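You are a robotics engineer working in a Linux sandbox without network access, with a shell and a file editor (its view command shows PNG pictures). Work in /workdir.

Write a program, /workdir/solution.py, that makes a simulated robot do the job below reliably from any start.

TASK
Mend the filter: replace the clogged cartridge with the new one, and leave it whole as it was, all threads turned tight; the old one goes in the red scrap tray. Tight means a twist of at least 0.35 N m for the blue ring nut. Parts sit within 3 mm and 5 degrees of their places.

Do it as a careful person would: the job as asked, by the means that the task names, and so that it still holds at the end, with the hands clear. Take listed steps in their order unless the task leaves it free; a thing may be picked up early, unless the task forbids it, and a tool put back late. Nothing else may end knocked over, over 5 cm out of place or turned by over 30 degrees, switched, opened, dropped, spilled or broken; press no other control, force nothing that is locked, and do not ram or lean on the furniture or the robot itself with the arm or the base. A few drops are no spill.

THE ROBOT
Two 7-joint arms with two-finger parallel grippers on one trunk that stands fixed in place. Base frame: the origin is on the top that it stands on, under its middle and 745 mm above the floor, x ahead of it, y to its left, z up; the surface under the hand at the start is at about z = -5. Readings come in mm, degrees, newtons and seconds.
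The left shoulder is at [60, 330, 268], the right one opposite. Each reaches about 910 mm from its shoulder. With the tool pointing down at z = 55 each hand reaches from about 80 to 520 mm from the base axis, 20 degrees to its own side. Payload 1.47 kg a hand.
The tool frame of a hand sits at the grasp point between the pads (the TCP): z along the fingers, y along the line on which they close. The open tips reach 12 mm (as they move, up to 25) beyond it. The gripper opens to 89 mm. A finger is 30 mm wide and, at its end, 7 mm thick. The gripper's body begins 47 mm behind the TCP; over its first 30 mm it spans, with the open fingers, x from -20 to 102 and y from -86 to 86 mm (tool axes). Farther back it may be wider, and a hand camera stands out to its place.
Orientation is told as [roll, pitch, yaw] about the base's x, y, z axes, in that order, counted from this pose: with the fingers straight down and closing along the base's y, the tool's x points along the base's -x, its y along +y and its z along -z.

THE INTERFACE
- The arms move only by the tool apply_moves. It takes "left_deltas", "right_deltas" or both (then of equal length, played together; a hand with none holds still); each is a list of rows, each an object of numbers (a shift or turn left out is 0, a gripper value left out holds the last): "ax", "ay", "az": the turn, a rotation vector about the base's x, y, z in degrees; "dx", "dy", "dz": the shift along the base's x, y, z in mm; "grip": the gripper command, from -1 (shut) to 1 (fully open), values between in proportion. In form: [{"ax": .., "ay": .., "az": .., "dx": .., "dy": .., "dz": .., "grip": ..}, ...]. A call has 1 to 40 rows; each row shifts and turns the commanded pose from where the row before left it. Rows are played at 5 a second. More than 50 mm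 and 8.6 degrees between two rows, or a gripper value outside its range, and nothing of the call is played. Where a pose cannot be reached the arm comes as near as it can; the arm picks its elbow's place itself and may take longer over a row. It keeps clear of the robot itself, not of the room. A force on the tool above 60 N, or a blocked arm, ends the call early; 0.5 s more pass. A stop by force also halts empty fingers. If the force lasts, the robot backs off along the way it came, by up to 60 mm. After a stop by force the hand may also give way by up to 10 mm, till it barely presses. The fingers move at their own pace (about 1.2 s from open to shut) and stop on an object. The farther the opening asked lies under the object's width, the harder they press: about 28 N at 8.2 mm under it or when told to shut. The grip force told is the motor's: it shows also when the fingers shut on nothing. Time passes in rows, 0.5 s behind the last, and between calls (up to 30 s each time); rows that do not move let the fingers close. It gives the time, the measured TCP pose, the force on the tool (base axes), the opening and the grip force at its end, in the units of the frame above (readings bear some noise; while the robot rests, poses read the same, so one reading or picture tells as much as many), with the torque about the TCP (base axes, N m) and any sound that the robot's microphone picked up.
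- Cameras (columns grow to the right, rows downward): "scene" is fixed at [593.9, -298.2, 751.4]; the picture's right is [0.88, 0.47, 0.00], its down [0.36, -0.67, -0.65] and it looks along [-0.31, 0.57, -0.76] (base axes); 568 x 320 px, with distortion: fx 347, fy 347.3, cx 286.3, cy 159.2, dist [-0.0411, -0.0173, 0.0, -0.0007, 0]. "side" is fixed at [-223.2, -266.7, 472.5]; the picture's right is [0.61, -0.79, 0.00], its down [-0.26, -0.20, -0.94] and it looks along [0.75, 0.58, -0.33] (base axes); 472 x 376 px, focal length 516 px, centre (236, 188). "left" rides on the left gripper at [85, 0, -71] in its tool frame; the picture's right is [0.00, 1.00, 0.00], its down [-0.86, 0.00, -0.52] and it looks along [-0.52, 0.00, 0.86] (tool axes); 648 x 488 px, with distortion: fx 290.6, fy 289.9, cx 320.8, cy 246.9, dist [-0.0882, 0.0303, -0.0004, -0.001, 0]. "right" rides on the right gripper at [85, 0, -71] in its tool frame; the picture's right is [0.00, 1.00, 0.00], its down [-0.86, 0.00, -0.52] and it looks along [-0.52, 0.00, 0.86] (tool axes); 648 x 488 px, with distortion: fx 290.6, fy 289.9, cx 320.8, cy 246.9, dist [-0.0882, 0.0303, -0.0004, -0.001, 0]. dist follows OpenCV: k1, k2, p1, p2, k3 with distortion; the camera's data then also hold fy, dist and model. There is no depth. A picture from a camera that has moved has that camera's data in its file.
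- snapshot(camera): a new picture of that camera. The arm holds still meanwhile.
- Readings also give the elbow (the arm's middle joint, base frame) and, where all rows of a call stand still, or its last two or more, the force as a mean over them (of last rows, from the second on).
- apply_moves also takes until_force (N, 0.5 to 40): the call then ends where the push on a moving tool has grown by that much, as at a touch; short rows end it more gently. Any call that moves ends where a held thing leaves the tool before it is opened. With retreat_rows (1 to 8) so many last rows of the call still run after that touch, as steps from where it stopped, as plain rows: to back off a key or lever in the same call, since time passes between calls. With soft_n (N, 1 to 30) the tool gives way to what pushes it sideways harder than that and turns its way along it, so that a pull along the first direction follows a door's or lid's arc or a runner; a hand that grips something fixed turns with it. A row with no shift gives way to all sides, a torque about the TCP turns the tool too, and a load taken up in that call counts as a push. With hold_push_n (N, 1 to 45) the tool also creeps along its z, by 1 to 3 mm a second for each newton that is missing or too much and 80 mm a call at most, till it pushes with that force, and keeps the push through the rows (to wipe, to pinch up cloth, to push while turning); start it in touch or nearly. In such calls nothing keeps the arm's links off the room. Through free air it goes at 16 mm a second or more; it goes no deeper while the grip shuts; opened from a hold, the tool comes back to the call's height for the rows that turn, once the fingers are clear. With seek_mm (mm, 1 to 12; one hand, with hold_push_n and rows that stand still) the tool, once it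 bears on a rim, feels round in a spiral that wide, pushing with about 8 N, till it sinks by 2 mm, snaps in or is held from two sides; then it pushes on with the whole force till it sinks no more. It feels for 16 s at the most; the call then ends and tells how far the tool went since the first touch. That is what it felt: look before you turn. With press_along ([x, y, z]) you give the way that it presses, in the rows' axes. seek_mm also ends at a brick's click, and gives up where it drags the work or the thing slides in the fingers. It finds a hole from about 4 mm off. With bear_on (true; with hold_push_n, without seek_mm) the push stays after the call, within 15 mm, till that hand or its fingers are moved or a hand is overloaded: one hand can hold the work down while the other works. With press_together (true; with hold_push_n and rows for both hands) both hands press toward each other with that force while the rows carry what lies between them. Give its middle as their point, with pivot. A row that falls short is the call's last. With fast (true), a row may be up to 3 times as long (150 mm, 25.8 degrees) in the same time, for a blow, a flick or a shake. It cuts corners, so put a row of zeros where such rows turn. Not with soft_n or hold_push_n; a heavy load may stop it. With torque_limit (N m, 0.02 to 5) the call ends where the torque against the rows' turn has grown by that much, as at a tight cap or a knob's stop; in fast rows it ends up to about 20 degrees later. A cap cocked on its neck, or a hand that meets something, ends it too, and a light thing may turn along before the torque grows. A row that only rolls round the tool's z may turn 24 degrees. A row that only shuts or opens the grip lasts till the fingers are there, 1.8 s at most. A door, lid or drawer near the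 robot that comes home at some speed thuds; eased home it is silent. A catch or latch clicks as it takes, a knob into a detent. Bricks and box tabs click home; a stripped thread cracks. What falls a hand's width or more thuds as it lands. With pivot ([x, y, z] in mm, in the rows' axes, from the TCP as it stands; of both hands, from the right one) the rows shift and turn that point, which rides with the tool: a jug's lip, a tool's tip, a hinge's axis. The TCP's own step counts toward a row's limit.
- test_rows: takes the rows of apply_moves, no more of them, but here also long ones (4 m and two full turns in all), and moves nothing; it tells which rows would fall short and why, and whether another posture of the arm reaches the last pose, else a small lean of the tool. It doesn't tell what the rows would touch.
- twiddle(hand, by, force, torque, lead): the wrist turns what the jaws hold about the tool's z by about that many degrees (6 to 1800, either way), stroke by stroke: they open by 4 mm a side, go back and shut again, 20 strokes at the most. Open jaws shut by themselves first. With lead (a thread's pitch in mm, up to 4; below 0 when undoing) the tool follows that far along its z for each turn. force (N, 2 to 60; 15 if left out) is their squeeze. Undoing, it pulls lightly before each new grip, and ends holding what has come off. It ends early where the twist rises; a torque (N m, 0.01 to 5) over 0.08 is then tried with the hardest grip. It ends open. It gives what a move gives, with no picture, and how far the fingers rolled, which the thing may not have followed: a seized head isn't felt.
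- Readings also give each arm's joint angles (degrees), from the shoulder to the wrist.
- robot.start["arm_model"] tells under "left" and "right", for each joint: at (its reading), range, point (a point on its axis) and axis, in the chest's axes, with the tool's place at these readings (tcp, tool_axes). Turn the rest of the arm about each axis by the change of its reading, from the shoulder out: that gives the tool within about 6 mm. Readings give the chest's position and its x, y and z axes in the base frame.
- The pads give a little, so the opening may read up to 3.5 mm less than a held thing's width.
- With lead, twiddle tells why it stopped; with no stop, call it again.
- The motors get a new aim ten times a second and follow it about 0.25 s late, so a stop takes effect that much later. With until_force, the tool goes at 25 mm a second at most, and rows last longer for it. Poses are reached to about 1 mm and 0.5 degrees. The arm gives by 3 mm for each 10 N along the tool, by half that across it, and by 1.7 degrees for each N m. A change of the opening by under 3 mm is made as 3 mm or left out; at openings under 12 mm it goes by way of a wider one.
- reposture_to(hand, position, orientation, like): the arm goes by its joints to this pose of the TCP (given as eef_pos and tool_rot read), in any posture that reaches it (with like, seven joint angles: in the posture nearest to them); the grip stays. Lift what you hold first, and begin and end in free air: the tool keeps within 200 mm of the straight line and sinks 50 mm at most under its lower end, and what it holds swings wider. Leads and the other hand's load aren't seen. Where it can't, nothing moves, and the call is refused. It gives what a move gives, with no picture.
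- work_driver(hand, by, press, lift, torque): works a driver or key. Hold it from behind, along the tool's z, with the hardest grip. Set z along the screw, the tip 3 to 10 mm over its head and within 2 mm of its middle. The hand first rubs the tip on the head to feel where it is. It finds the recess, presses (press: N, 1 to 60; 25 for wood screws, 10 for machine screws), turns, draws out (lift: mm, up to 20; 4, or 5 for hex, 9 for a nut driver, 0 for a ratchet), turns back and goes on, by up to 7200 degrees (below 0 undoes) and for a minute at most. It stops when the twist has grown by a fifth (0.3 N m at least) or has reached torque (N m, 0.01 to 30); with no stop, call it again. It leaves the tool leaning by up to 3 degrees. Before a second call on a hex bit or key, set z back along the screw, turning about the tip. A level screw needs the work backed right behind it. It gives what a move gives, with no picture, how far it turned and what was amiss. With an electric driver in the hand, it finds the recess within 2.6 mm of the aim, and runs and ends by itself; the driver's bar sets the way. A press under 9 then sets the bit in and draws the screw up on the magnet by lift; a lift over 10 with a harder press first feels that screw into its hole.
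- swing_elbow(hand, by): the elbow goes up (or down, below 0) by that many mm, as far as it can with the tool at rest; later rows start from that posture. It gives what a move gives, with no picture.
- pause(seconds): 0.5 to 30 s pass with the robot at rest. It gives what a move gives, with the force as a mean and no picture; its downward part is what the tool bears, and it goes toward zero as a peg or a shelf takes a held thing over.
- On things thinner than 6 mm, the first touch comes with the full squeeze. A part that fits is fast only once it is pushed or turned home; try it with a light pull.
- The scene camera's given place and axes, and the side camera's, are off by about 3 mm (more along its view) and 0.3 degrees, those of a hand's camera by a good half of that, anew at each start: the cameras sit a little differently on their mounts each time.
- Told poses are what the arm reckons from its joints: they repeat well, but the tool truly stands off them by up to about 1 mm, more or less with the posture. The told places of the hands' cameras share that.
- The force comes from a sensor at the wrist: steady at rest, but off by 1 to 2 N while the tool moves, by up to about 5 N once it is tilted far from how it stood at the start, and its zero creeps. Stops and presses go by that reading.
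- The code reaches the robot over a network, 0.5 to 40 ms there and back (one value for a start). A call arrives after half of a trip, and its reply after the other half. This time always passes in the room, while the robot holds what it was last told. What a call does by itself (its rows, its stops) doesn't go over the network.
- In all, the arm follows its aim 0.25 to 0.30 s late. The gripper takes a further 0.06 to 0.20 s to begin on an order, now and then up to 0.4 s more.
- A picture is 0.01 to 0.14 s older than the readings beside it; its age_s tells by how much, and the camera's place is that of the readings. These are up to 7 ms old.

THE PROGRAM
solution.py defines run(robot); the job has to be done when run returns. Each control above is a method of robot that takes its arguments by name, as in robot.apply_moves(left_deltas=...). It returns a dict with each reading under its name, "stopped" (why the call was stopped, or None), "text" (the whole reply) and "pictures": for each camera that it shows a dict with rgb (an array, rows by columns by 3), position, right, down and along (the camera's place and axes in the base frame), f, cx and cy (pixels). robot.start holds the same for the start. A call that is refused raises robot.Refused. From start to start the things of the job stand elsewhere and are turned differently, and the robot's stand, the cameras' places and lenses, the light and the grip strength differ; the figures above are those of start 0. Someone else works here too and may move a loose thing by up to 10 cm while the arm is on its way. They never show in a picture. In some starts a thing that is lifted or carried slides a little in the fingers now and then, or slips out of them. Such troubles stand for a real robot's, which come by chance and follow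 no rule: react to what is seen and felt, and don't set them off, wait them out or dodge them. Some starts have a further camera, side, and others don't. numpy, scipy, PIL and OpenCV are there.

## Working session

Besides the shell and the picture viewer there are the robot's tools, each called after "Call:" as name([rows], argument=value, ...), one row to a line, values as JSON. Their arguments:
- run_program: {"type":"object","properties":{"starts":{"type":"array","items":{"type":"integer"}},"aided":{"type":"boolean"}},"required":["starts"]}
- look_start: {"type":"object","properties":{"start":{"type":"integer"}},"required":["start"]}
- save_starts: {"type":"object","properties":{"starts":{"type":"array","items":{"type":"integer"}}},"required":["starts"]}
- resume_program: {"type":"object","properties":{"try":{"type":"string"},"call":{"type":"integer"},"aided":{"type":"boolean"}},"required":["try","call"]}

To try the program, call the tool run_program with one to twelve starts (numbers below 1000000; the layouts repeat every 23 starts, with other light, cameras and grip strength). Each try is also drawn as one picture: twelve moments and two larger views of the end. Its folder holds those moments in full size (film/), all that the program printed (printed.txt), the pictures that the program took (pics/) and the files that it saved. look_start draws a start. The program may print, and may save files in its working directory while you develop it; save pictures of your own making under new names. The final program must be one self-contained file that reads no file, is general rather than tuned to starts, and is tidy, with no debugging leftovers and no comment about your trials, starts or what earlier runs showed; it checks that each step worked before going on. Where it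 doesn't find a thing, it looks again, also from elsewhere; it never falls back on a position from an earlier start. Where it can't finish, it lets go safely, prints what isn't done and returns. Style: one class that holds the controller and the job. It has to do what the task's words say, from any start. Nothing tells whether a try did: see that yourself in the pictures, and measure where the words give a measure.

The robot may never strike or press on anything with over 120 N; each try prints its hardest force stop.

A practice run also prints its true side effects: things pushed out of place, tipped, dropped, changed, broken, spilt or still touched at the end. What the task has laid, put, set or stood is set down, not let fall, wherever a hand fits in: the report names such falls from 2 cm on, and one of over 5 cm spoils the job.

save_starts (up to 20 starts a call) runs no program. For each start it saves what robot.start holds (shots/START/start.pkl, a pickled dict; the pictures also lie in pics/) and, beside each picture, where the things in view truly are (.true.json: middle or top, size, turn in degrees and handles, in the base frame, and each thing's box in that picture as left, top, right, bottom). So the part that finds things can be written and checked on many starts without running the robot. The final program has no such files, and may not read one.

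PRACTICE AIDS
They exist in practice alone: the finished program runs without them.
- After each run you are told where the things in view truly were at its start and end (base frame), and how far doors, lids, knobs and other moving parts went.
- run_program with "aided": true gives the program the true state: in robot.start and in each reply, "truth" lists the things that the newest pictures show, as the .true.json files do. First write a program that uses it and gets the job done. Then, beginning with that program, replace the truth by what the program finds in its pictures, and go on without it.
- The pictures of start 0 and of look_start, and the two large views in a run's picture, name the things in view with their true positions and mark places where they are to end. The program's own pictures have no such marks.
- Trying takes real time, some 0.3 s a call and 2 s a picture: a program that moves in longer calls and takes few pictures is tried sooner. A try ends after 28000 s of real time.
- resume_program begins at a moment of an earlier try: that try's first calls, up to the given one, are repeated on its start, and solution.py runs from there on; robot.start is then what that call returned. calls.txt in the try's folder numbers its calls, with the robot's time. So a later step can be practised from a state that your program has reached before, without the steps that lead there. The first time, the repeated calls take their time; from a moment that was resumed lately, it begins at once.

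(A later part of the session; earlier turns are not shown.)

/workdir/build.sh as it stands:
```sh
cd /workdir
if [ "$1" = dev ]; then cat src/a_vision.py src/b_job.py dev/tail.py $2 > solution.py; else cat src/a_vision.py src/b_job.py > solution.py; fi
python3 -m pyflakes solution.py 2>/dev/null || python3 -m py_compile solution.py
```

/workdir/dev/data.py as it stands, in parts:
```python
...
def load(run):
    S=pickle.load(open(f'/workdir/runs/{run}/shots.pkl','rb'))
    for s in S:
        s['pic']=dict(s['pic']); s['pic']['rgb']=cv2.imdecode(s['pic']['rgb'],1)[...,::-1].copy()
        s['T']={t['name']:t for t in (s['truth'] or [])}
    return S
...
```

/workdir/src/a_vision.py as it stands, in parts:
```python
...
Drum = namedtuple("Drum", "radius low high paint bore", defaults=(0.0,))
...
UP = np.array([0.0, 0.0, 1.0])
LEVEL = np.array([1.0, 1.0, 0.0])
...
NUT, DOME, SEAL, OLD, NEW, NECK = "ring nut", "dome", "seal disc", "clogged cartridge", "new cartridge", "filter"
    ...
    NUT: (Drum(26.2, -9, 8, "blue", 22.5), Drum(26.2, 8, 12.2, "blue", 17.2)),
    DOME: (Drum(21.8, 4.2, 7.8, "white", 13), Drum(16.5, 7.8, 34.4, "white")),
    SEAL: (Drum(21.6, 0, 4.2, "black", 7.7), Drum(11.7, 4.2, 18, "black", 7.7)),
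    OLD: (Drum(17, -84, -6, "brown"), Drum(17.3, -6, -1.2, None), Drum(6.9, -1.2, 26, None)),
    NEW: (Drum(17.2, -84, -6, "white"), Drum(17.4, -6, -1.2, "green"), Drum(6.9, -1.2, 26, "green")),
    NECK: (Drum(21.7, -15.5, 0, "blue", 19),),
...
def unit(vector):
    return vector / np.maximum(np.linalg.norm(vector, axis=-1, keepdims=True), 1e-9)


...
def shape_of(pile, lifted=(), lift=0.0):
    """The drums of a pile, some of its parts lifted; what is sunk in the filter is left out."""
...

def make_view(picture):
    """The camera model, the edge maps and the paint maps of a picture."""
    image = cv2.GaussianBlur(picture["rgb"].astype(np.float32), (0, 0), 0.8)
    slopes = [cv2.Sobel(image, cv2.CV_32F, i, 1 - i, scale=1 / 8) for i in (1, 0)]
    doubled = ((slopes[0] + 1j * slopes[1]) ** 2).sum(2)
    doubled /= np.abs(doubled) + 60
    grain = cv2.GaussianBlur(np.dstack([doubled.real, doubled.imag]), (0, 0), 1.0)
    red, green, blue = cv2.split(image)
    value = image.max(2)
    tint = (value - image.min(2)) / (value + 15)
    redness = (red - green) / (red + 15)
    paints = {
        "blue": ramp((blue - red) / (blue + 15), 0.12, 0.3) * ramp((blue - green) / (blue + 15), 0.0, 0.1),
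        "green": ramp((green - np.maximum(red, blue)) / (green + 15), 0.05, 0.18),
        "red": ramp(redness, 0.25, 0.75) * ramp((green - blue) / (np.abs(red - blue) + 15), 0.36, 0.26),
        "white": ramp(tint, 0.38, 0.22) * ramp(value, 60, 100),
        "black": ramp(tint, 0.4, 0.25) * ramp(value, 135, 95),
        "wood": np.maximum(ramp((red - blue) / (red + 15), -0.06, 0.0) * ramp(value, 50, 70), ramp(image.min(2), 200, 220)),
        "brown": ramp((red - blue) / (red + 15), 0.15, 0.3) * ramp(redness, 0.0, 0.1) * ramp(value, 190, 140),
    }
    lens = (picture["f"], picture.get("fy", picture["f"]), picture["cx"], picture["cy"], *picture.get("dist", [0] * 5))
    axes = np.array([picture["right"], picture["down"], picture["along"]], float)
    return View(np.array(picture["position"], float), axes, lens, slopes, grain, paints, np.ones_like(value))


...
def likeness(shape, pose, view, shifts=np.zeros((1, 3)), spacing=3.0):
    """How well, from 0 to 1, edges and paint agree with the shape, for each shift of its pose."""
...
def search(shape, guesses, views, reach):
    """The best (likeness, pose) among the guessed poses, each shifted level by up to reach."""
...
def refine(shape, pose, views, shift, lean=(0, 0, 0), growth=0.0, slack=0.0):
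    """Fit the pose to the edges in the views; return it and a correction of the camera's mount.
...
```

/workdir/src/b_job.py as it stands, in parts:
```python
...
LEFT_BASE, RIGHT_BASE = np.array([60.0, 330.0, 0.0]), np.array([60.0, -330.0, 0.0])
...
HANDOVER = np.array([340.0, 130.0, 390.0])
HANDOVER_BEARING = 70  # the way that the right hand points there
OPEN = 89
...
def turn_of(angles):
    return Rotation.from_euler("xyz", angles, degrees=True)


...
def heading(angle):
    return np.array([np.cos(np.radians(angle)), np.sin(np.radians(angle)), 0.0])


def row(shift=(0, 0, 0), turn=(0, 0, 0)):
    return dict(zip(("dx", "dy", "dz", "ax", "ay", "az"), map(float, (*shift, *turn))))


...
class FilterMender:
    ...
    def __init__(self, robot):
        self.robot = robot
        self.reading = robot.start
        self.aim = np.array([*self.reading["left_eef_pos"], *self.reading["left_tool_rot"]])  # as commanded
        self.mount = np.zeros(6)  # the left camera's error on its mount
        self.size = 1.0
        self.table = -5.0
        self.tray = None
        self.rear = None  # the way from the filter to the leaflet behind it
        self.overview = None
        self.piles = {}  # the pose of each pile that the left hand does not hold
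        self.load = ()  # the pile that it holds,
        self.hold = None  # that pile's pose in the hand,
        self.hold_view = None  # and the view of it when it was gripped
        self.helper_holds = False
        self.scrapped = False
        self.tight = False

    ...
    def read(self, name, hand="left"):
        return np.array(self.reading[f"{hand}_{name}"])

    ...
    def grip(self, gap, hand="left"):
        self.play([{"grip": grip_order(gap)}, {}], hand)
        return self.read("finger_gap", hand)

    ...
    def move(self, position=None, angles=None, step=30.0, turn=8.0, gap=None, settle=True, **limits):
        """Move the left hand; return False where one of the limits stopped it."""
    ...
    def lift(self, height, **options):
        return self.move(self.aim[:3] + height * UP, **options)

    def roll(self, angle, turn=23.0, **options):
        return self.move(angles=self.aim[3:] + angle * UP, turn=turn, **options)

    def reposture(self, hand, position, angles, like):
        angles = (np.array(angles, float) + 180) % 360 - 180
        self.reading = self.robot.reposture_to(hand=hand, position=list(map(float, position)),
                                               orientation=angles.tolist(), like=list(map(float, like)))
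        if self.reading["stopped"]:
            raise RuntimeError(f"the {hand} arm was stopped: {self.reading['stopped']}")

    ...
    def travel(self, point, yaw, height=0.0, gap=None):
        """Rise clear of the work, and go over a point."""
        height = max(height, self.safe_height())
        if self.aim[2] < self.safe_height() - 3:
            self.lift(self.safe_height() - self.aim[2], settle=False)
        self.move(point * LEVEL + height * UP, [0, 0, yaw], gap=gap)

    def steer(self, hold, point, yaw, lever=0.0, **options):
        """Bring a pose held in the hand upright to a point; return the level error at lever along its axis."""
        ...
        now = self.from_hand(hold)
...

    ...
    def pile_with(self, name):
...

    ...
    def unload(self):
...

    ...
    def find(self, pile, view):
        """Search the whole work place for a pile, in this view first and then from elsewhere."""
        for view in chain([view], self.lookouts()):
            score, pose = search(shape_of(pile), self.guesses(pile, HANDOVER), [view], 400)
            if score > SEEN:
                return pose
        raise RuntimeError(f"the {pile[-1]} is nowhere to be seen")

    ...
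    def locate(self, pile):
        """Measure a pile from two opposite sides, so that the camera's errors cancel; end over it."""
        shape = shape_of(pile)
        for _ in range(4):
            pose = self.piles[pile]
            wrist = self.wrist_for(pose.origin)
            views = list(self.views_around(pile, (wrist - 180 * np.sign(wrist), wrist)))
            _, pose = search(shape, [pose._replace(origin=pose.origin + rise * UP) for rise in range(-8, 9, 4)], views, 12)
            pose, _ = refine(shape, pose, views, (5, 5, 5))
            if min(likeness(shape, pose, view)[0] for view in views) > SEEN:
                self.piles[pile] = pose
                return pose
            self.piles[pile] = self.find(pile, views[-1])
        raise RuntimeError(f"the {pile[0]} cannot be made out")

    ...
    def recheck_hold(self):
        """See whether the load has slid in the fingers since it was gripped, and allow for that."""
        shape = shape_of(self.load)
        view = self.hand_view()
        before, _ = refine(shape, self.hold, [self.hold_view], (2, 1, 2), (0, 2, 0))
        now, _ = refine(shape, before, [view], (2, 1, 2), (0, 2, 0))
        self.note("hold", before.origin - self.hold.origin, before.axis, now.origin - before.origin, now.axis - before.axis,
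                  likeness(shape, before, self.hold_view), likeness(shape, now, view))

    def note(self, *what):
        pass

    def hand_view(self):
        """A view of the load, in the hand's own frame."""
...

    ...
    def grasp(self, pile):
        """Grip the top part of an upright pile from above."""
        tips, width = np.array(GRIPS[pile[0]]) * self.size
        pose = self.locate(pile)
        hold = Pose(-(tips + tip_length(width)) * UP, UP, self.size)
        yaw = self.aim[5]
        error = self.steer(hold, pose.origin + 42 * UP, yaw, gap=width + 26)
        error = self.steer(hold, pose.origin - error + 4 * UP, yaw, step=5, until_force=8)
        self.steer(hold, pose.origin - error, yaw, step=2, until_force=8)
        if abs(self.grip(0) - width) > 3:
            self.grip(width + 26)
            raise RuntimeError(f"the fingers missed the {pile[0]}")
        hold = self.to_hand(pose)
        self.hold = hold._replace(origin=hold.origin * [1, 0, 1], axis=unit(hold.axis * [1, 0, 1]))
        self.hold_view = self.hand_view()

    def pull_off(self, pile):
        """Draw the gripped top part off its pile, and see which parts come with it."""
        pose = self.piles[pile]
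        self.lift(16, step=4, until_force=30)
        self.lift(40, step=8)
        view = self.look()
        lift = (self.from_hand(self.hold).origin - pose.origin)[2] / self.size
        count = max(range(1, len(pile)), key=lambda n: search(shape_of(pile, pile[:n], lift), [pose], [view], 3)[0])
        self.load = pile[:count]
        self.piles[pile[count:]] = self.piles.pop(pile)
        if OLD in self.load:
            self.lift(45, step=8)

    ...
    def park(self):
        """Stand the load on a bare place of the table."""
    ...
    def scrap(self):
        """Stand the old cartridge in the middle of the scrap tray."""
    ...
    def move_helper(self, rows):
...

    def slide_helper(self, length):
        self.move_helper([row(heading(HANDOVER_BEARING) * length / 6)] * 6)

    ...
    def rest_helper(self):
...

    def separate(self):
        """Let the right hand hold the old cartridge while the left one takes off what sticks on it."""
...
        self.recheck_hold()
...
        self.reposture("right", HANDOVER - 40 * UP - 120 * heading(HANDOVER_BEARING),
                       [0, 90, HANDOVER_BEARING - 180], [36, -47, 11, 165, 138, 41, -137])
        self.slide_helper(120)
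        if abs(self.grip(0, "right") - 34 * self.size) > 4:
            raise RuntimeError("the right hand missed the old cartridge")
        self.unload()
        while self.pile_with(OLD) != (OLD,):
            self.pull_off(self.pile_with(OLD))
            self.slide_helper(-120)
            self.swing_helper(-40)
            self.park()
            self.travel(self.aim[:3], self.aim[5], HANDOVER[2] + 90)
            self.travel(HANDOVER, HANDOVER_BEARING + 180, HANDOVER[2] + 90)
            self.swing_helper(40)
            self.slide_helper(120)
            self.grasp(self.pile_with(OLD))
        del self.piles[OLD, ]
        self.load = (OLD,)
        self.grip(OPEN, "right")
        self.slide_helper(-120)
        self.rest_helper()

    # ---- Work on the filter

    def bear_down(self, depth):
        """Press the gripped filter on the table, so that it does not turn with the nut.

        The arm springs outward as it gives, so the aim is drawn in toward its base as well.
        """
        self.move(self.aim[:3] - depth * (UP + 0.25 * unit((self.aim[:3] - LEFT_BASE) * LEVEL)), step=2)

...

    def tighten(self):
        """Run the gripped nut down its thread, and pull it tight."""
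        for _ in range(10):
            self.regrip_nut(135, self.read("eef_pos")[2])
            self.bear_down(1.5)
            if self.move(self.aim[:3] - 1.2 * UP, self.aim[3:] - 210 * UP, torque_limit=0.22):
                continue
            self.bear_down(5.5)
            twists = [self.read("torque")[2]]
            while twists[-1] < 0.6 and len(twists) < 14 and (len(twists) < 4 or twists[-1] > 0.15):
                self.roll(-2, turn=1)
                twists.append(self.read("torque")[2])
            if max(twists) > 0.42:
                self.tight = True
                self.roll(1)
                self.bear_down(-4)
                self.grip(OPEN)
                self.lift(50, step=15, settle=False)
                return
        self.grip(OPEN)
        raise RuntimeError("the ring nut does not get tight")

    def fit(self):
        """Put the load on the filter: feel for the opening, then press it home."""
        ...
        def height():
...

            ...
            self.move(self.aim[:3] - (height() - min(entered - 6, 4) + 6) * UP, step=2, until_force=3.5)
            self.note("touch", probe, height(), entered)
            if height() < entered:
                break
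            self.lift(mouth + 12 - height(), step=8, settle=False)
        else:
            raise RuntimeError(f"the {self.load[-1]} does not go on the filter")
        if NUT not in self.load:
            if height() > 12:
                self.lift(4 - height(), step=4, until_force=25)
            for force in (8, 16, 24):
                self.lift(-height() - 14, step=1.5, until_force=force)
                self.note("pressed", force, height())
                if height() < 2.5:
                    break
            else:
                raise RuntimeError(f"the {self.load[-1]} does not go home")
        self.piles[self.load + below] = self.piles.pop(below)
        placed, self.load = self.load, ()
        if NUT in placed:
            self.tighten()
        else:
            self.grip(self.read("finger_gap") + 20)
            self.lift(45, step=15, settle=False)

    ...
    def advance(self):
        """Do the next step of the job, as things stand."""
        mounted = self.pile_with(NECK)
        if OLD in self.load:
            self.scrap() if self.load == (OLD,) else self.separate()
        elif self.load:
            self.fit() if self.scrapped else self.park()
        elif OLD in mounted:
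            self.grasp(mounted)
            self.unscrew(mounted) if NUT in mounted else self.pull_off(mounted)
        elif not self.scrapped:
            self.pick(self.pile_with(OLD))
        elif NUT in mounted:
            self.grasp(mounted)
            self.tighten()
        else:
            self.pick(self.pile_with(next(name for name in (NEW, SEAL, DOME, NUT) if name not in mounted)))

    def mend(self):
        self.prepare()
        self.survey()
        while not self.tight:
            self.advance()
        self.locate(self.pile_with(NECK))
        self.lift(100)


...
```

```bash
cd /workdir; python3 - <<'E'
s=open('src/a_vision.py').read()
s=s.replace('Drum(21.8, 4.2, 7.8, "white", 13), Drum(16.5, 7.8, 34.4, "white")','Drum(21.8, 4, 7.4, "white", 13), Drum(16.5, 7.4, 34, "white")')
s=s.replace('Drum(21.6, 0, 4.2, "black", 7.7), Drum(11.7, 4.2, 18, "black", 7.7)','Drum(21.8, 0, 3.8, "black", 7.5), Drum(11.5, 3.8, 18, "black", 7.5)')
s=s.replace('Drum(17.3, -6, -1.2, None), Drum(6.9, -1.2, 26, None)','Drum(17.4, -6, -0.8, None), Drum(6.9, -0.8, 26, None)')
s=s.replace('Drum(17.2, -84, -6, "white"), Drum(17.4, -6, -1.2, "green"), Drum(6.9, -1.2, 26, "green")','Drum(17, -84, -6, "white"), Drum(17.4, -6, -0.8, "green"), Drum(6.9, -0.8, 26, "green")')
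s=s.replace('''def make_view(''','''def top_shape(pile):
    """The drums by which a pile's top is found. The dome has play on the parts under it."""
    return shape_of(pile[:pile.index(DOME) + 1] if DOME in pile and NECK in pile else pile)


def make_view(''')
open('src/a_vision.py','w').write(s)

s=open('src/b_job.py').read()
def sub(a,b,new):
    global s
    i=s.index(a); j=s.index(b,i); s=s[:i]+new+s[j:]
s=s.replace("search(shape_of(pile), self.guesses","search(top_shape(pile), self.guesses").replace("        shape = shape_of(pile)\n","        shape = top_shape(pile)\n")
sub("        self.hold = None  #","        self.scrapped =",'''        self.hold = None  # and that pile's pose in the hand
        self.helper = None  # where the right hand is: "rest", "in" (at the handover) or "aside"
''')
s=s.replace("        self.hold_view = self.hand_view()\n","")
sub("        before, _ = refine","    def note",'''        now, _ = refine(shape, self.hold, [view], (2, 1, 2), (0, 2, 0))
        self.note("hold", now.origin - self.hold.origin, now.axis - self.hold.axis, likeness(shape, self.hold, view), likeness(shape, now, view))

''')
sub("    def slide_helper","    # ---- Work on the filter",'''    def slide_helper(self, back):
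        """Move the right hand straight to the handover, or this far short of it."""
        shift = HANDOVER - 40 * UP - back * heading(HANDOVER_BEARING) - self.read("eef_pos", "right")
        self.move_helper([row(shift / 6)] * 6)

    def swing_helper(self, angle):
        """Turn the right arm about its base."""
        path = [turn_of([0, 0, part]).apply(self.read("eef_pos", "right") - RIGHT_BASE) for part in np.linspace(0, angle, 11)]
        self.move_helper([row(b - a, angle / 10 * UP) for a, b in zip(path, path[1:])])

    def send_helper(self, place):
        """Bring the right hand to one of its places, by way of a point short of the handover."""
        before, self.helper = self.helper, place
        if before == place:
            return
        if before == "in":
            self.slide_helper(120)
        if place == "rest":
            self.reposture("right", [260, -420, 420], [0, 0, 30], [-25, -30, 0, 130, 0, 80, 125])
        elif place == "aside":
            self.swing_helper(-40)
        elif before == "aside":
            self.swing_helper(40)
        else:
            self.reposture("right", HANDOVER - 40 * UP - 120 * heading(HANDOVER_BEARING),
                           [0, 90, HANDOVER_BEARING - 180], [36, -47, 11, 165, 138, 41, -137])
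        if place == "in":
            self.slide_helper(0)

    def helper_holds(self):
        return abs(self.read("finger_gap", "right") - 34.5 * self.size) < 5

    def hand_over(self):
        """Give the old cartridge to the right hand, and pull off what sticks on it."""
        self.travel(HANDOVER, HANDOVER_BEARING + 180, HANDOVER[2])
        self.recheck_hold()
        self.steer(self.hold, HANDOVER, HANDOVER_BEARING + 180)
        self.send_helper("in")
        self.grip(0, "right")
        if not self.helper_holds():
            raise RuntimeError("the right hand missed the old cartridge")
        self.unload()
        self.pull_off(self.pile_with(OLD))

    def take_from_helper(self):
        """Take the top part of what the right hand holds."""
        self.travel(self.aim[:3], self.aim[5], HANDOVER[2] + 80)
        self.travel(HANDOVER, HANDOVER_BEARING, HANDOVER[2] + 80)
        self.send_helper("in")
        pile = self.pile_with(OLD)
        self.grasp(pile)
        if pile != (OLD,):
            return self.pull_off(pile)
        self.load = pile
        del self.piles[pile]

''')
sub("            self.bear_down(5.5)","        self.grip(OPEN)\n        raise",'''            self.bear_down(9)
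            twists = [self.twist_on() for _ in range(2)]
            while 0.12 < max(twists[-2:]) < 0.6 and len(twists) < 14:
                twists.append(self.twist_on())
            self.note("twists", np.array(twists))
            self.bear_down(-7)
            if max(twists) >= 0.6 or len(twists) == 14 and np.median(twists[-5:]) > 0.42:
                self.tight = True
                self.grip(OPEN)
                self.lift(50, step=15, settle=False)
                return
''')
s=s.replace("twists = [self.twist_on() for _ in range(2)]","twists = [0.2]")
s=s.replace('''    def tighten(self):''','''    def twist_on(self):
        """Turn the nut on by a little, and return the twist that it then bears."""
        self.roll(-1.5, turn=1)
        twists = [self.read("torque")[2]]
        for _ in range(2):
            self.reading = self.robot.pause(seconds=0.5)
            twists.append(self.read("torque")[2])
        return np.median(twists)

    def tighten(self):''')
sub("            if height() > 12:","        self.piles[self.load + below]",'''            inward = UP + 0.02 * unit((seat - LEFT_BASE) * LEVEL)
            if height() > 12:
                self.move(self.aim[:3] - (height() - 4) * inward, step=4, until_force=25)
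            for force in (8, 16, 24):
                if height() > 1.2:
                    self.move(self.aim[:3] - (height() + 14) * inward, step=1.5, until_force=force)
                    self.note("pressed", force, height())
                if height() < 2.5:
                    break
            else:
                raise RuntimeError(f"the {self.load[-1]} does not go home")
''')
s=s.replace("        self.rest_helper()\n","        self.send_helper(\"rest\")\n")
sub("        if OLD in self.load:\n            self.scrap()","        elif OLD in mounted",'''        if self.helper_holds() and not self.load:
            self.take_from_helper()
        elif self.helper_holds() and OLD not in self.load:
            self.send_helper("aside")
            self.park()
        elif self.helper != "rest":
            self.grip(OPEN, "right")
            self.send_helper("rest")
        elif self.load == (OLD,):
            self.scrap()
        elif OLD in self.load:
            self.hand_over()
        elif self.load and self.scrapped:
            self.fit()
        elif self.load:
            self.park()
''')
sub("        while not self.tight:","        self.locate(self.pile_with(NECK))",'''        setbacks = 0
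        while not self.tight:
            try:
                self.advance()
            except (RuntimeError, self.robot.Refused) as trouble:
                print(trouble)
                self.note("TROUBLE", trouble)
                setbacks += 1
                if setbacks > 2:
                    raise
''')
open('src/b_job.py','w').write(s)
E
./build.sh dev
```

```text
(no output)
```

Call:
run_program(starts=[24,25,26,27,28,29,30,31,32,33], aided=true)

```text
start 24: the program ran to its end; ended at 317 s after 185 calls; force stops 0; side effects: none; picture: runs/015_start24/film.png
truly, at the start (base frame, mm): new cartridge middle [176.0, 113.0, 61.0], turned -121.0 degrees; white filter dome middle [342.0, 208.0, 144.0], turned -141.0 degrees; blue ring nut middle [342.0, 208.0, 125.0], turned -141.0 degrees; clogged cartridge middle [342.0, 208.0, 93.0], turned -141.0 degrees; filter scrap top [454.0, 408.0, 3.0], turned -135.0 degrees; limescale filter leaflet middle [456.0, 50.0, 132.0], turned -140.0 degrees; red scrap tray middle [454.0, 408.0, 14.0], turned -135.0 degrees; limescale filter middle [342.0, 208.0, 61.0], turned -141.0 degrees; yellow t-shirt middle [199.0, -156.0, 35.0], its own corners (two of the hem, then the upper outer ends) [[152.0, -90.0, 1.0], [214.0, -138.0, 1.0], [133.0, -230.0, 0.0], [218.0, -63.0, 2.0]], the middle of its top edge [216.0, -260.0, 1.0], 17% lying open
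truly, at the end (base frame, mm): new cartridge middle [216.0, 122.0, 32.0], turned -68.0 degrees; black seal disc middle [321.0, 483.0, 9.0], turned -87.0 degrees; white filter dome middle [260.0, 424.0, 16.0], turned -93.0 degrees; blue ring nut middle [304.0, 349.0, 10.0], turned -172.0 degrees; clogged cartridge middle [450.0, 411.0, 61.0], turned -110.0 degrees; filter scrap top [454.0, 408.0, 3.0], turned -135.0 degrees; limescale filter leaflet middle [456.0, 50.0, 132.0], turned -140.0 degrees; limescale filter middle [342.0, 208.0, 61.0], turned -141.0 degrees; spares tray middle [176.0, 113.0, 8.0], turned -121.0 degrees
the new cartridge slipped out of the fingers
the new cartridge is nowhere to be seen
the new cartridge is nowhere to be seen
EXC RuntimeError('the new cartridge is nowhere to be seen')

start 25: the program ran to its end; ended at 515 s after 296 calls; force stops 0; side effects: filter seal is still touched; picture: runs/015_start25/film.png
truly, at the start (base frame, mm): new cartridge middle [290.0, 41.0, 58.0], turned -144.0 degrees; white filter dome middle [443.0, 111.0, 142.0], turned -148.0 degrees; blue ring nut middle [443.0, 111.0, 123.0], turned -148.0 degrees; clogged cartridge middle [443.0, 111.0, 90.0], turned -148.0 degrees; filter scrap top [574.0, 278.0, 0.0], turned -162.0 degrees; limescale filter leaflet middle [558.0, -27.0, 128.0], turned -147.0 degrees; limescale filter middle [443.0, 111.0, 58.0], turned -148.0 degrees; spares tray middle [290.0, 41.0, 4.0], turned -144.0 degrees; red scrap tray middle [574.0, 278.0, 11.0], turned -162.0 degrees; yellow t-shirt middle [257.0, -233.0, 31.0], its own corners (two of the hem, then the upper outer ends) [[218.0, -163.0, -3.0], [274.0, -217.0, -3.0], [182.0, -299.0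, -3.0], [287.0, -143.0, -2.0]], the middle of its top edge [261.0, -339.0, -3.0], 17% lying open
truly, at the end (base frame, mm): new cartridge middle [440.0, 112.0, 125.0], turned -38.0 degrees; black seal disc middle [402.0, 274.0, 410.0], turned 136.0 degrees; white filter dome middle [328.0, 200.0, 13.0], turned 96.0 degrees; blue ring nut middle [405.0, 252.0, 7.0], turned -130.0 degrees; clogged cartridge middle [573.0, 278.0, 58.0], turned -121.0 degrees; filter scrap top [574.0, 278.0, 0.0], turned -162.0 degrees; yellow t-shirt middle [257.0, -233.0, 31.0], its own corners (two of the hem, then the upper outer ends) [[218.0, -163.0, -3.0], [274.0, -217.0, -3.0], [182.0, -299.0, -3.0], [287.0, -143.0, -2.0]], the middle of its top edge [261.0, -339.0, -3.0], 17% lying open; limescale filter middle [440.0, 111.0, 58.0], turned -150.0 degrees
the seal disc does not go home
the new cartridge cannot be made out
the new cartridge cannot be made out
EXC RuntimeError('the new cartridge cannot be made out')

start 26: the program ran to its end; ended at 579 s after 334 calls; force stops 0; side effects: none; picture: runs/015_start26/film.png
truly, at the start (base frame, mm): new cartridge middle [284.0, -40.0, 55.0], turned -115.0 degrees; white filter dome middle [394.0, 85.0, 130.0], turned -124.0 degrees; blue ring nut middle [394.0, 85.0, 113.0], turned -124.0 degrees; clogged cartridge middle [394.0, 85.0, 83.0], turned -124.0 degrees; filter scrap top [428.0, 287.0, 2.0], turned -120.0 degrees; red scrap tray middle [428.0, 287.0, 13.0], turned -120.0 degrees; limescale filter leaflet middle [582.0, 28.0, 130.0], turned -124.0 degrees; limescale filter middle [394.0, 85.0, 55.0], turned -124.0 degrees; spares tray middle [284.0, -40.0, 6.0], turned -115.0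 degrees; yellow t-shirt middle [365.0, -305.0, 33.0], its own corners (two of the hem, then the upper outer ends) [[301.0, -256.0, -1.0], [374.0, -283.0, -1.0], [324.0, -396.0, -1.0], [356.0, -211.0, 1.0]], the middle of its top edge [412.0, -400.0, -1.0], 17% lying open
truly, at the end (base frame, mm): new cartridge middle [393.0, 85.0, 83.0], turned -89.0 degrees; white filter dome middle [393.0, 86.0, 130.0], turned -151.0 degrees; blue ring nut middle [393.0, 86.0, 113.0], turned 63.0 degrees; clogged cartridge middle [427.0, 290.0, 55.0], turned -88.0 degrees; filter scrap top [429.0, 287.0, 2.0], turned -120.0 degrees; limescale filter middle [393.0, 86.0, 55.0], turned -124.0 degrees; limescale filter leaflet middle [582.0, 28.0, 130.0], turned -124.0 degrees; spares tray middle [284.0, -40.0, 6.0], turned -115.0 degrees; red scrap tray middle [429.0, 287.0, 13.0], turned -120.0 degrees; yellow t-shirt middle [365.0, -305.0, 33.0], its own corners (two of the hem, then the upper outer ends) [[301.0, -256.0, -1.0], [374.0, -283.0, -1.0], [324.0, -396.0, -1.0], [356.0, -211.0, 1.0]], the middle of its top edge [412.0, -400.0, -1.0], 17% lying open

start 27: the program ran to its end; ended at 569 s after 321 calls; force stops 0; side effects: none; picture: runs/015_start27/film.png
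truly, at the start (base frame, mm): new cartridge middle [273.0, -59.0, 57.0], turned -129.0 degrees; white filter dome middle [380.0, 67.0, 134.0], turned -122.0 degrees; blue ring nut middle [380.0, 67.0, 117.0], turned -122.0 degrees; clogged cartridge middle [380.0, 67.0, 86.0], turned -122.0 degrees; filter scrap top [482.0, 252.0, 3.0], turned -119.0 degrees; limescale filter leaflet middle [562.0, 9.0, 131.0], turned -123.0 degrees; limescale filter middle [380.0, 67.0, 57.0], turned -122.0 degrees; red scrap tray middle [482.0, 252.0, 15.0], turned -119.0 degrees; spares tray middle [273.0, -59.0, 7.0], turned -129.0 degrees; yellow t-shirt middle [365.0, -324.0, 34.0], its own corners (two of the hem, then the upper outer ends) [[299.0, -278.0, 0.0], [373.0, -302.0, 0.0], [327.0, -416.0, 0.0], [352.0, -230.0, 2.0]], the middle of its top edge [415.0, -417.0, 0.0], 17% lying open
truly, at the end (base frame, mm): new cartridge middle [378.0, 68.0, 86.0], turned -107.0 degrees; white filter dome middle [377.0, 69.0, 134.0], turned -117.0 degrees; blue ring nut middle [378.0, 69.0, 116.0], turned -9.0 degrees; clogged cartridge middle [483.0, 253.0, 57.0], turned -91.0 degrees; filter scrap top [482.0, 252.0, 3.0], turned -119.0 degrees; limescale filter middle [378.0, 69.0, 57.0], turned -122.0 degrees; limescale filter leaflet middle [562.0, 9.0, 131.0], turned -123.0 degrees; spares tray middle [273.0, -59.0, 7.0], turned -129.0 degrees; red scrap tray middle [482.0, 252.0, 15.0], turned -119.0 degrees; yellow t-shirt middle [365.0, -324.0, 34.0], its own corners (two of the hem, then the upper outer ends) [[299.0, -278.0, 0.0], [373.0, -302.0, 0.0], [327.0, -416.0, 0.0], [352.0, -230.0, 2.0]], the middle of its top edge [415.0, -417.0, 0.0], 17% lying open

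start 28: the program ran to its end; ended at 542 s after 308 calls; force stops 0; side effects: none; picture: runs/015_start28/film.png
truly, at the start (base frame, mm): new cartridge middle [436.0, -186.0, 50.0], turned -98.0 degrees; white filter dome middle [428.0, 11.0, 127.0], turned -93.0 degrees; blue ring nut middle [428.0, 11.0, 109.0], turned -93.0 degrees; clogged cartridge middle [428.0, 11.0, 79.0], turned -93.0 degrees; filter scrap top [367.0, 201.0, -4.0], turned -79.0 degrees; spares tray middle [436.0, -186.0, 0.0], turned -98.0 degrees; red scrap tray middle [367.0, 201.0, 6.0], turned -79.0 degrees; yellow t-shirt middle [603.0, -339.0, 28.0], its own corners (two of the hem, then the upper outer ends) [[523.0, -330.0, -6.0], [600.0, -316.0, -6.0], [615.0, -438.0, -7.0], [547.0, -263.0, -5.0]], the middle of its top edge [692.0, -396.0, -6.0], 17% lying open; limescale filter leaflet middle [625.0, -13.0, 125.0], turned -94.0 degrees; limescale filter middle [428.0, 11.0, 50.0], turned -93.0 degrees
truly, at the end (base frame, mm): new cartridge middle [427.0, 11.0, 79.0], turned -79.0 degrees; white filter dome middle [428.0, 11.0, 127.0], turned -89.0 degrees; blue ring nut middle [428.0, 11.0, 109.0], turned 100.0 degrees; clogged cartridge middle [371.0, 201.0, 50.0], turned -75.0 degrees; filter scrap top [367.0, 201.0, -4.0], turned -79.0 degrees; limescale filter middle [428.0, 11.0, 50.0], turned -93.0 degrees; limescale filter leaflet middle [625.0, -13.0, 125.0], turned -94.0 degrees; red scrap tray middle [367.0, 201.0, 6.0], turned -79.0 degrees; spares tray middle [436.0, -186.0, 0.0], turned -98.0 degrees

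start 29: the program ran to its end; ended at 589 s after 331 calls; force stops 0; side effects: none; picture: runs/015_start29/film.png
truly, at the start (base frame, mm): new cartridge middle [416.0, 35.0, 57.0], turned -77.0 degrees; white filter dome middle [422.0, 214.0, 136.0], turned -89.0 degrees; blue ring nut middle [422.0, 214.0, 118.0], turned -89.0 degrees; clogged cartridge middle [422.0, 214.0, 87.0], turned -89.0 degrees; filter scrap top [361.0, 412.0, 2.0], turned -98.0 degrees; spares tray middle [416.0, 35.0, 6.0], turned -77.0 degrees; limescale filter leaflet middle [600.0, 259.0, 131.0], turned -89.0 degrees; limescale filter middle [422.0, 214.0, 57.0], turned -89.0 degrees; yellow t-shirt middle [624.0, -121.0, 33.0], its own corners (two of the hem, then the upper outer ends) [[544.0, -118.0, 0.0], [619.0, -98.0, -1.0], [643.0, -219.0, -1.0], [562.0, -49.0, 1.0]], the middle of its top edge [717.0, -171.0, 0.0], 17% lying open; red scrap tray middle [361.0, 412.0, 14.0], turned -98.0 degrees
truly, at the end (base frame, mm): new cartridge middle [422.0, 214.0, 87.0], turned -57.0 degrees; white filter dome middle [422.0, 214.0, 136.0], turned 89.0 degrees; blue ring nut middle [421.0, 214.0, 118.0], turned -169.0 degrees; clogged cartridge middle [361.0, 412.0, 57.0], turned -57.0 degrees; filter scrap top [361.0, 412.0, 2.0], turned -98.0 degrees; limescale filter middle [421.0, 214.0, 57.0], turned -89.0 degrees; limescale filter leaflet middle [600.0, 259.0, 131.0], turned -89.0 degrees; spares tray middle [416.0, 35.0, 6.0], turned -77.0 degrees; red scrap tray middle [361.0, 412.0, 14.0], turned -98.0 degrees
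the fingers missed the seal disc

start 30: the program ran to its end; ended at 644 s after 379 calls; force stops 0; side effects: none; picture: runs/015_start30/film.png
truly, at the start (base frame, mm): new cartridge middle [187.0, 114.0, 56.0], turned -156.0 degrees; white filter dome middle [358.0, 202.0, 138.0], turned -145.0 degrees; blue ring nut middle [358.0, 202.0, 119.0], turned -145.0 degrees; clogged cartridge middle [358.0, 202.0, 87.0], turned -145.0 degrees; filter scrap top [472.0, 378.0, 0.0], turned -140.0 degrees; limescale filter leaflet middle [498.0, 75.0, 128.0], turned -148.0 degrees; red scrap tray middle [472.0, 378.0, 11.0], turned -140.0 degrees; limescale filter middle [358.0, 202.0, 56.0], turned -145.0 degrees; yellow t-shirt middle [192.0, -152.0, 31.0], its own corners (two of the hem, then the upper outer ends) [[149.0, -84.0, -3.0], [208.0, -135.0, -3.0], [122.0, -223.0, -3.0], [217.0, -61.0, -2.0]], the middle of its top edge [202.0, -258.0, -3.0], 17% lying open
truly, at the end (base frame, mm): new cartridge middle [356.0, 204.0, 87.0], turned -132.0 degrees; white filter dome middle [356.0, 204.0, 138.0], turned -160.0 degrees; blue ring nut middle [355.0, 204.0, 119.0], turned 55.0 degrees; clogged cartridge middle [472.0, 380.0, 57.0], turned -114.0 degrees; filter scrap top [472.0, 378.0, 0.0], turned -140.0 degrees; limescale filter middle [355.0, 204.0, 56.0], turned -151.0 degrees; limescale filter leaflet middle [498.0, 75.0, 128.0], turned -148.0 degrees; spares tray middle [187.0, 114.0, 4.0], turned -156.0 degrees; red scrap tray middle [472.0, 378.0, 11.0], turned -140.0 degrees

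start 31: the program ran to its end; ended at 322 s after 182 calls; force stops 0; side effects: none; picture: runs/015_start31/film.png
truly, at the start (base frame, mm): new cartridge middle [401.0, 31.0, 56.0], turned -81.0 degrees; white filter dome middle [433.0, 198.0, 135.0], turned -91.0 degrees; blue ring nut middle [433.0, 198.0, 116.0], turned -91.0 degrees; clogged cartridge middle [433.0, 198.0, 86.0], turned -91.0 degrees; filter scrap top [359.0, 411.0, 2.0], turned -121.0 degrees; red scrap tray middle [359.0, 411.0, 13.0], turned -121.0 degrees; spares tray middle [401.0, 31.0, 5.0], turned -81.0 degrees; limescale filter middle [433.0, 198.0, 56.0], turned -91.0 degrees; teal beach shorts middle [626.0, 614.0, 31.0], its own corners (two of the hem, then the upper outer ends) [[581.0, 626.0, -1.0], [587.0, 496.0, -1.0], [691.0, 494.0, 3.0], [721.0, 642.0, 0.0]], the middle of its top edge [645.0, 538.0, -1.0], 18% lying open; limescale filter leaflet middle [639.0, 184.0, 130.0], turned -91.0 degrees; yellow t-shirt middle [618.0, -146.0, 33.0], its own corners (two of the hem, then the upper outer ends) [[538.0, -140.0, -1.0], [614.0, -124.0, -1.0], [632.0, -245.0, -1.0], [559.0, -72.0, 0.0]], the middle of its top edge [709.0, -201.0, -1.0], 17% lying open
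truly, at the end (base frame, mm): new cartridge middle [401.0, 31.0, 56.0], turned -81.0 degrees; black seal disc middle [198.0, 154.0, 6.0], turned -97.0 degrees; white filter dome middle [278.0, 243.0, 13.0], turned -94.0 degrees; blue ring nut middle [293.0, 160.0, 8.0], turned 70.0 degrees; clogged cartridge middle [482.0, -80.0, 15.0], turned 119.0 degrees; filter scrap top [359.0, 411.0, 2.0], turned -121.0 degrees
the right arm was stopped: stopped in row 6 (right hand): the held thing left the tool; the commanded pose is now the measured one
the clogged cartridge is nowhere to be seen
the clogged cartridge cannot be made out
EXC RuntimeError('the clogged cartridge cannot be made out')

start 32: the program ran to its end; ended at 690 s after 418 calls; force stops 0; side effects: none; picture: runs/015_start32/film.png
truly, at the start (base frame, mm): new cartridge middle [290.0, -39.0, 51.0], turned -106.0 degrees; white filter dome middle [387.0, 97.0, 132.0], turned -121.0 degrees; blue ring nut middle [387.0, 97.0, 113.0], turned -121.0 degrees; clogged cartridge middle [387.0, 97.0, 82.0], turned -121.0 degrees; filter scrap top [430.0, 324.0, -5.0], turned -102.0 degrees; limescale filter leaflet middle [570.0, 37.0, 123.0], turned -122.0 degrees; red scrap tray middle [430.0, 324.0, 7.0], turned -102.0 degrees; spares tray middle [290.0, -39.0, -1.0], turned -106.0 degrees; limescale filter middle [387.0, 97.0, 51.0], turned -121.0 degrees; yellow t-shirt middle [377.0, -294.0, 26.0], its own corners (two of the hem, then the upper outer ends) [[311.0, -249.0, -8.0], [385.0, -272.0, -8.0], [340.0, -387.0, -8.0], [363.0, -200.0, -6.0]], the middle of its top edge [428.0, -387.0, -8.0], 17% lying open; teal beach shorts middle [762.0, 362.0, 24.0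], its own corners (two of the hem, then the upper outer ends) [[729.0, 394.0, -8.0], [669.0, 279.0, -8.0], [759.0, 226.0, -4.0], [858.0, 339.0, -7.0]], the middle of its top edge [741.0, 287.0, -8.0], 18% lying open
truly, at the end (base frame, mm): new cartridge middle [390.0, 97.0, 82.0], turned -95.0 degrees; white filter dome middle [389.0, 97.0, 132.0], turned -154.0 degrees; blue ring nut middle [390.0, 97.0, 113.0], turned 76.0 degrees; clogged cartridge middle [427.0, 325.0, 51.0], turned -87.0 degrees; filter scrap top [430.0, 324.0, -5.0], turned -102.0 degrees; limescale filter middle [390.0, 97.0, 51.0], turned -134.0 degrees; limescale filter leaflet middle [570.0, 37.0, 123.0], turned -122.0 degrees; spares tray middle [290.0, -39.0, -1.0], turned -106.0 degrees; red scrap tray middle [430.0, 324.0, 7.0], turned -102.0 degrees; yellow t-shirt middle [377.0, -294.0, 26.0], its own corners (two of the hem, then the upper outer ends) [[311.0, -249.0, -8.0], [385.0, -272.0, -8.0], [340.0, -387.0, -8.0], [363.0, -200.0, -6.0]], the middle of its top edge [428.0, -387.0, -8.0], 17% lying open
the ring nut does not get tight

start 33: the program ran to its end; ended at 268 s after 152 calls; force stops 0; side effects: none; picture: runs/015_start33/film.png
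truly, at the start (base frame, mm): new cartridge middle [408.0, -2.0, 55.0], turned -91.0 degrees; white filter dome middle [450.0, 151.0, 132.0], turned -97.0 degrees; blue ring nut middle [450.0, 151.0, 114.0], turned -97.0 degrees; clogged cartridge middle [450.0, 151.0, 84.0], turned -97.0 degrees; filter scrap top [420.0, 351.0, 2.0], turned -112.0 degrees; red scrap tray middle [420.0, 351.0, 13.0], turned -112.0 degrees; limescale filter middle [450.0, 151.0, 55.0], turned -97.0 degrees; spares tray middle [408.0, -2.0, 6.0], turned -91.0 degrees; limescale filter leaflet middle [621.0, 152.0, 131.0], turned -97.0 degrees
truly, at the end (base frame, mm): new cartridge middle [408.0, -2.0, 55.0], turned -91.0 degrees; black seal disc middle [202.0, 46.0, 7.0], turned -79.0 degrees; white filter dome middle [288.0, 159.0, 14.0], turned -112.0 degrees; blue ring nut middle [306.0, 253.0, 8.0], turned 58.0 degrees; clogged cartridge middle [545.0, -68.0, 15.0], turned -79.0 degrees; filter scrap top [420.0, 351.0, 2.0], turned -112.0 degrees; limescale filter middle [450.0, 151.0, 55.0], turned -97.0 degrees; limescale filter leaflet middle [621.0, 152.0, 131.0], turned -97.0 degrees; spares tray middle [408.0, -2.0, 6.0], turned -91.0 degrees
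the left arm was stopped: stopped in row 6 (left hand): the held thing left the tool; the commanded pose is now the measured one
the right arm was stopped: stopped in row 11 (right hand): the held thing left the tool; the commanded pose is now the measured one
the clogged cartridge is nowhere to be seen
EXC RuntimeError('the clogged cartridge is nowhere to be seen')
```

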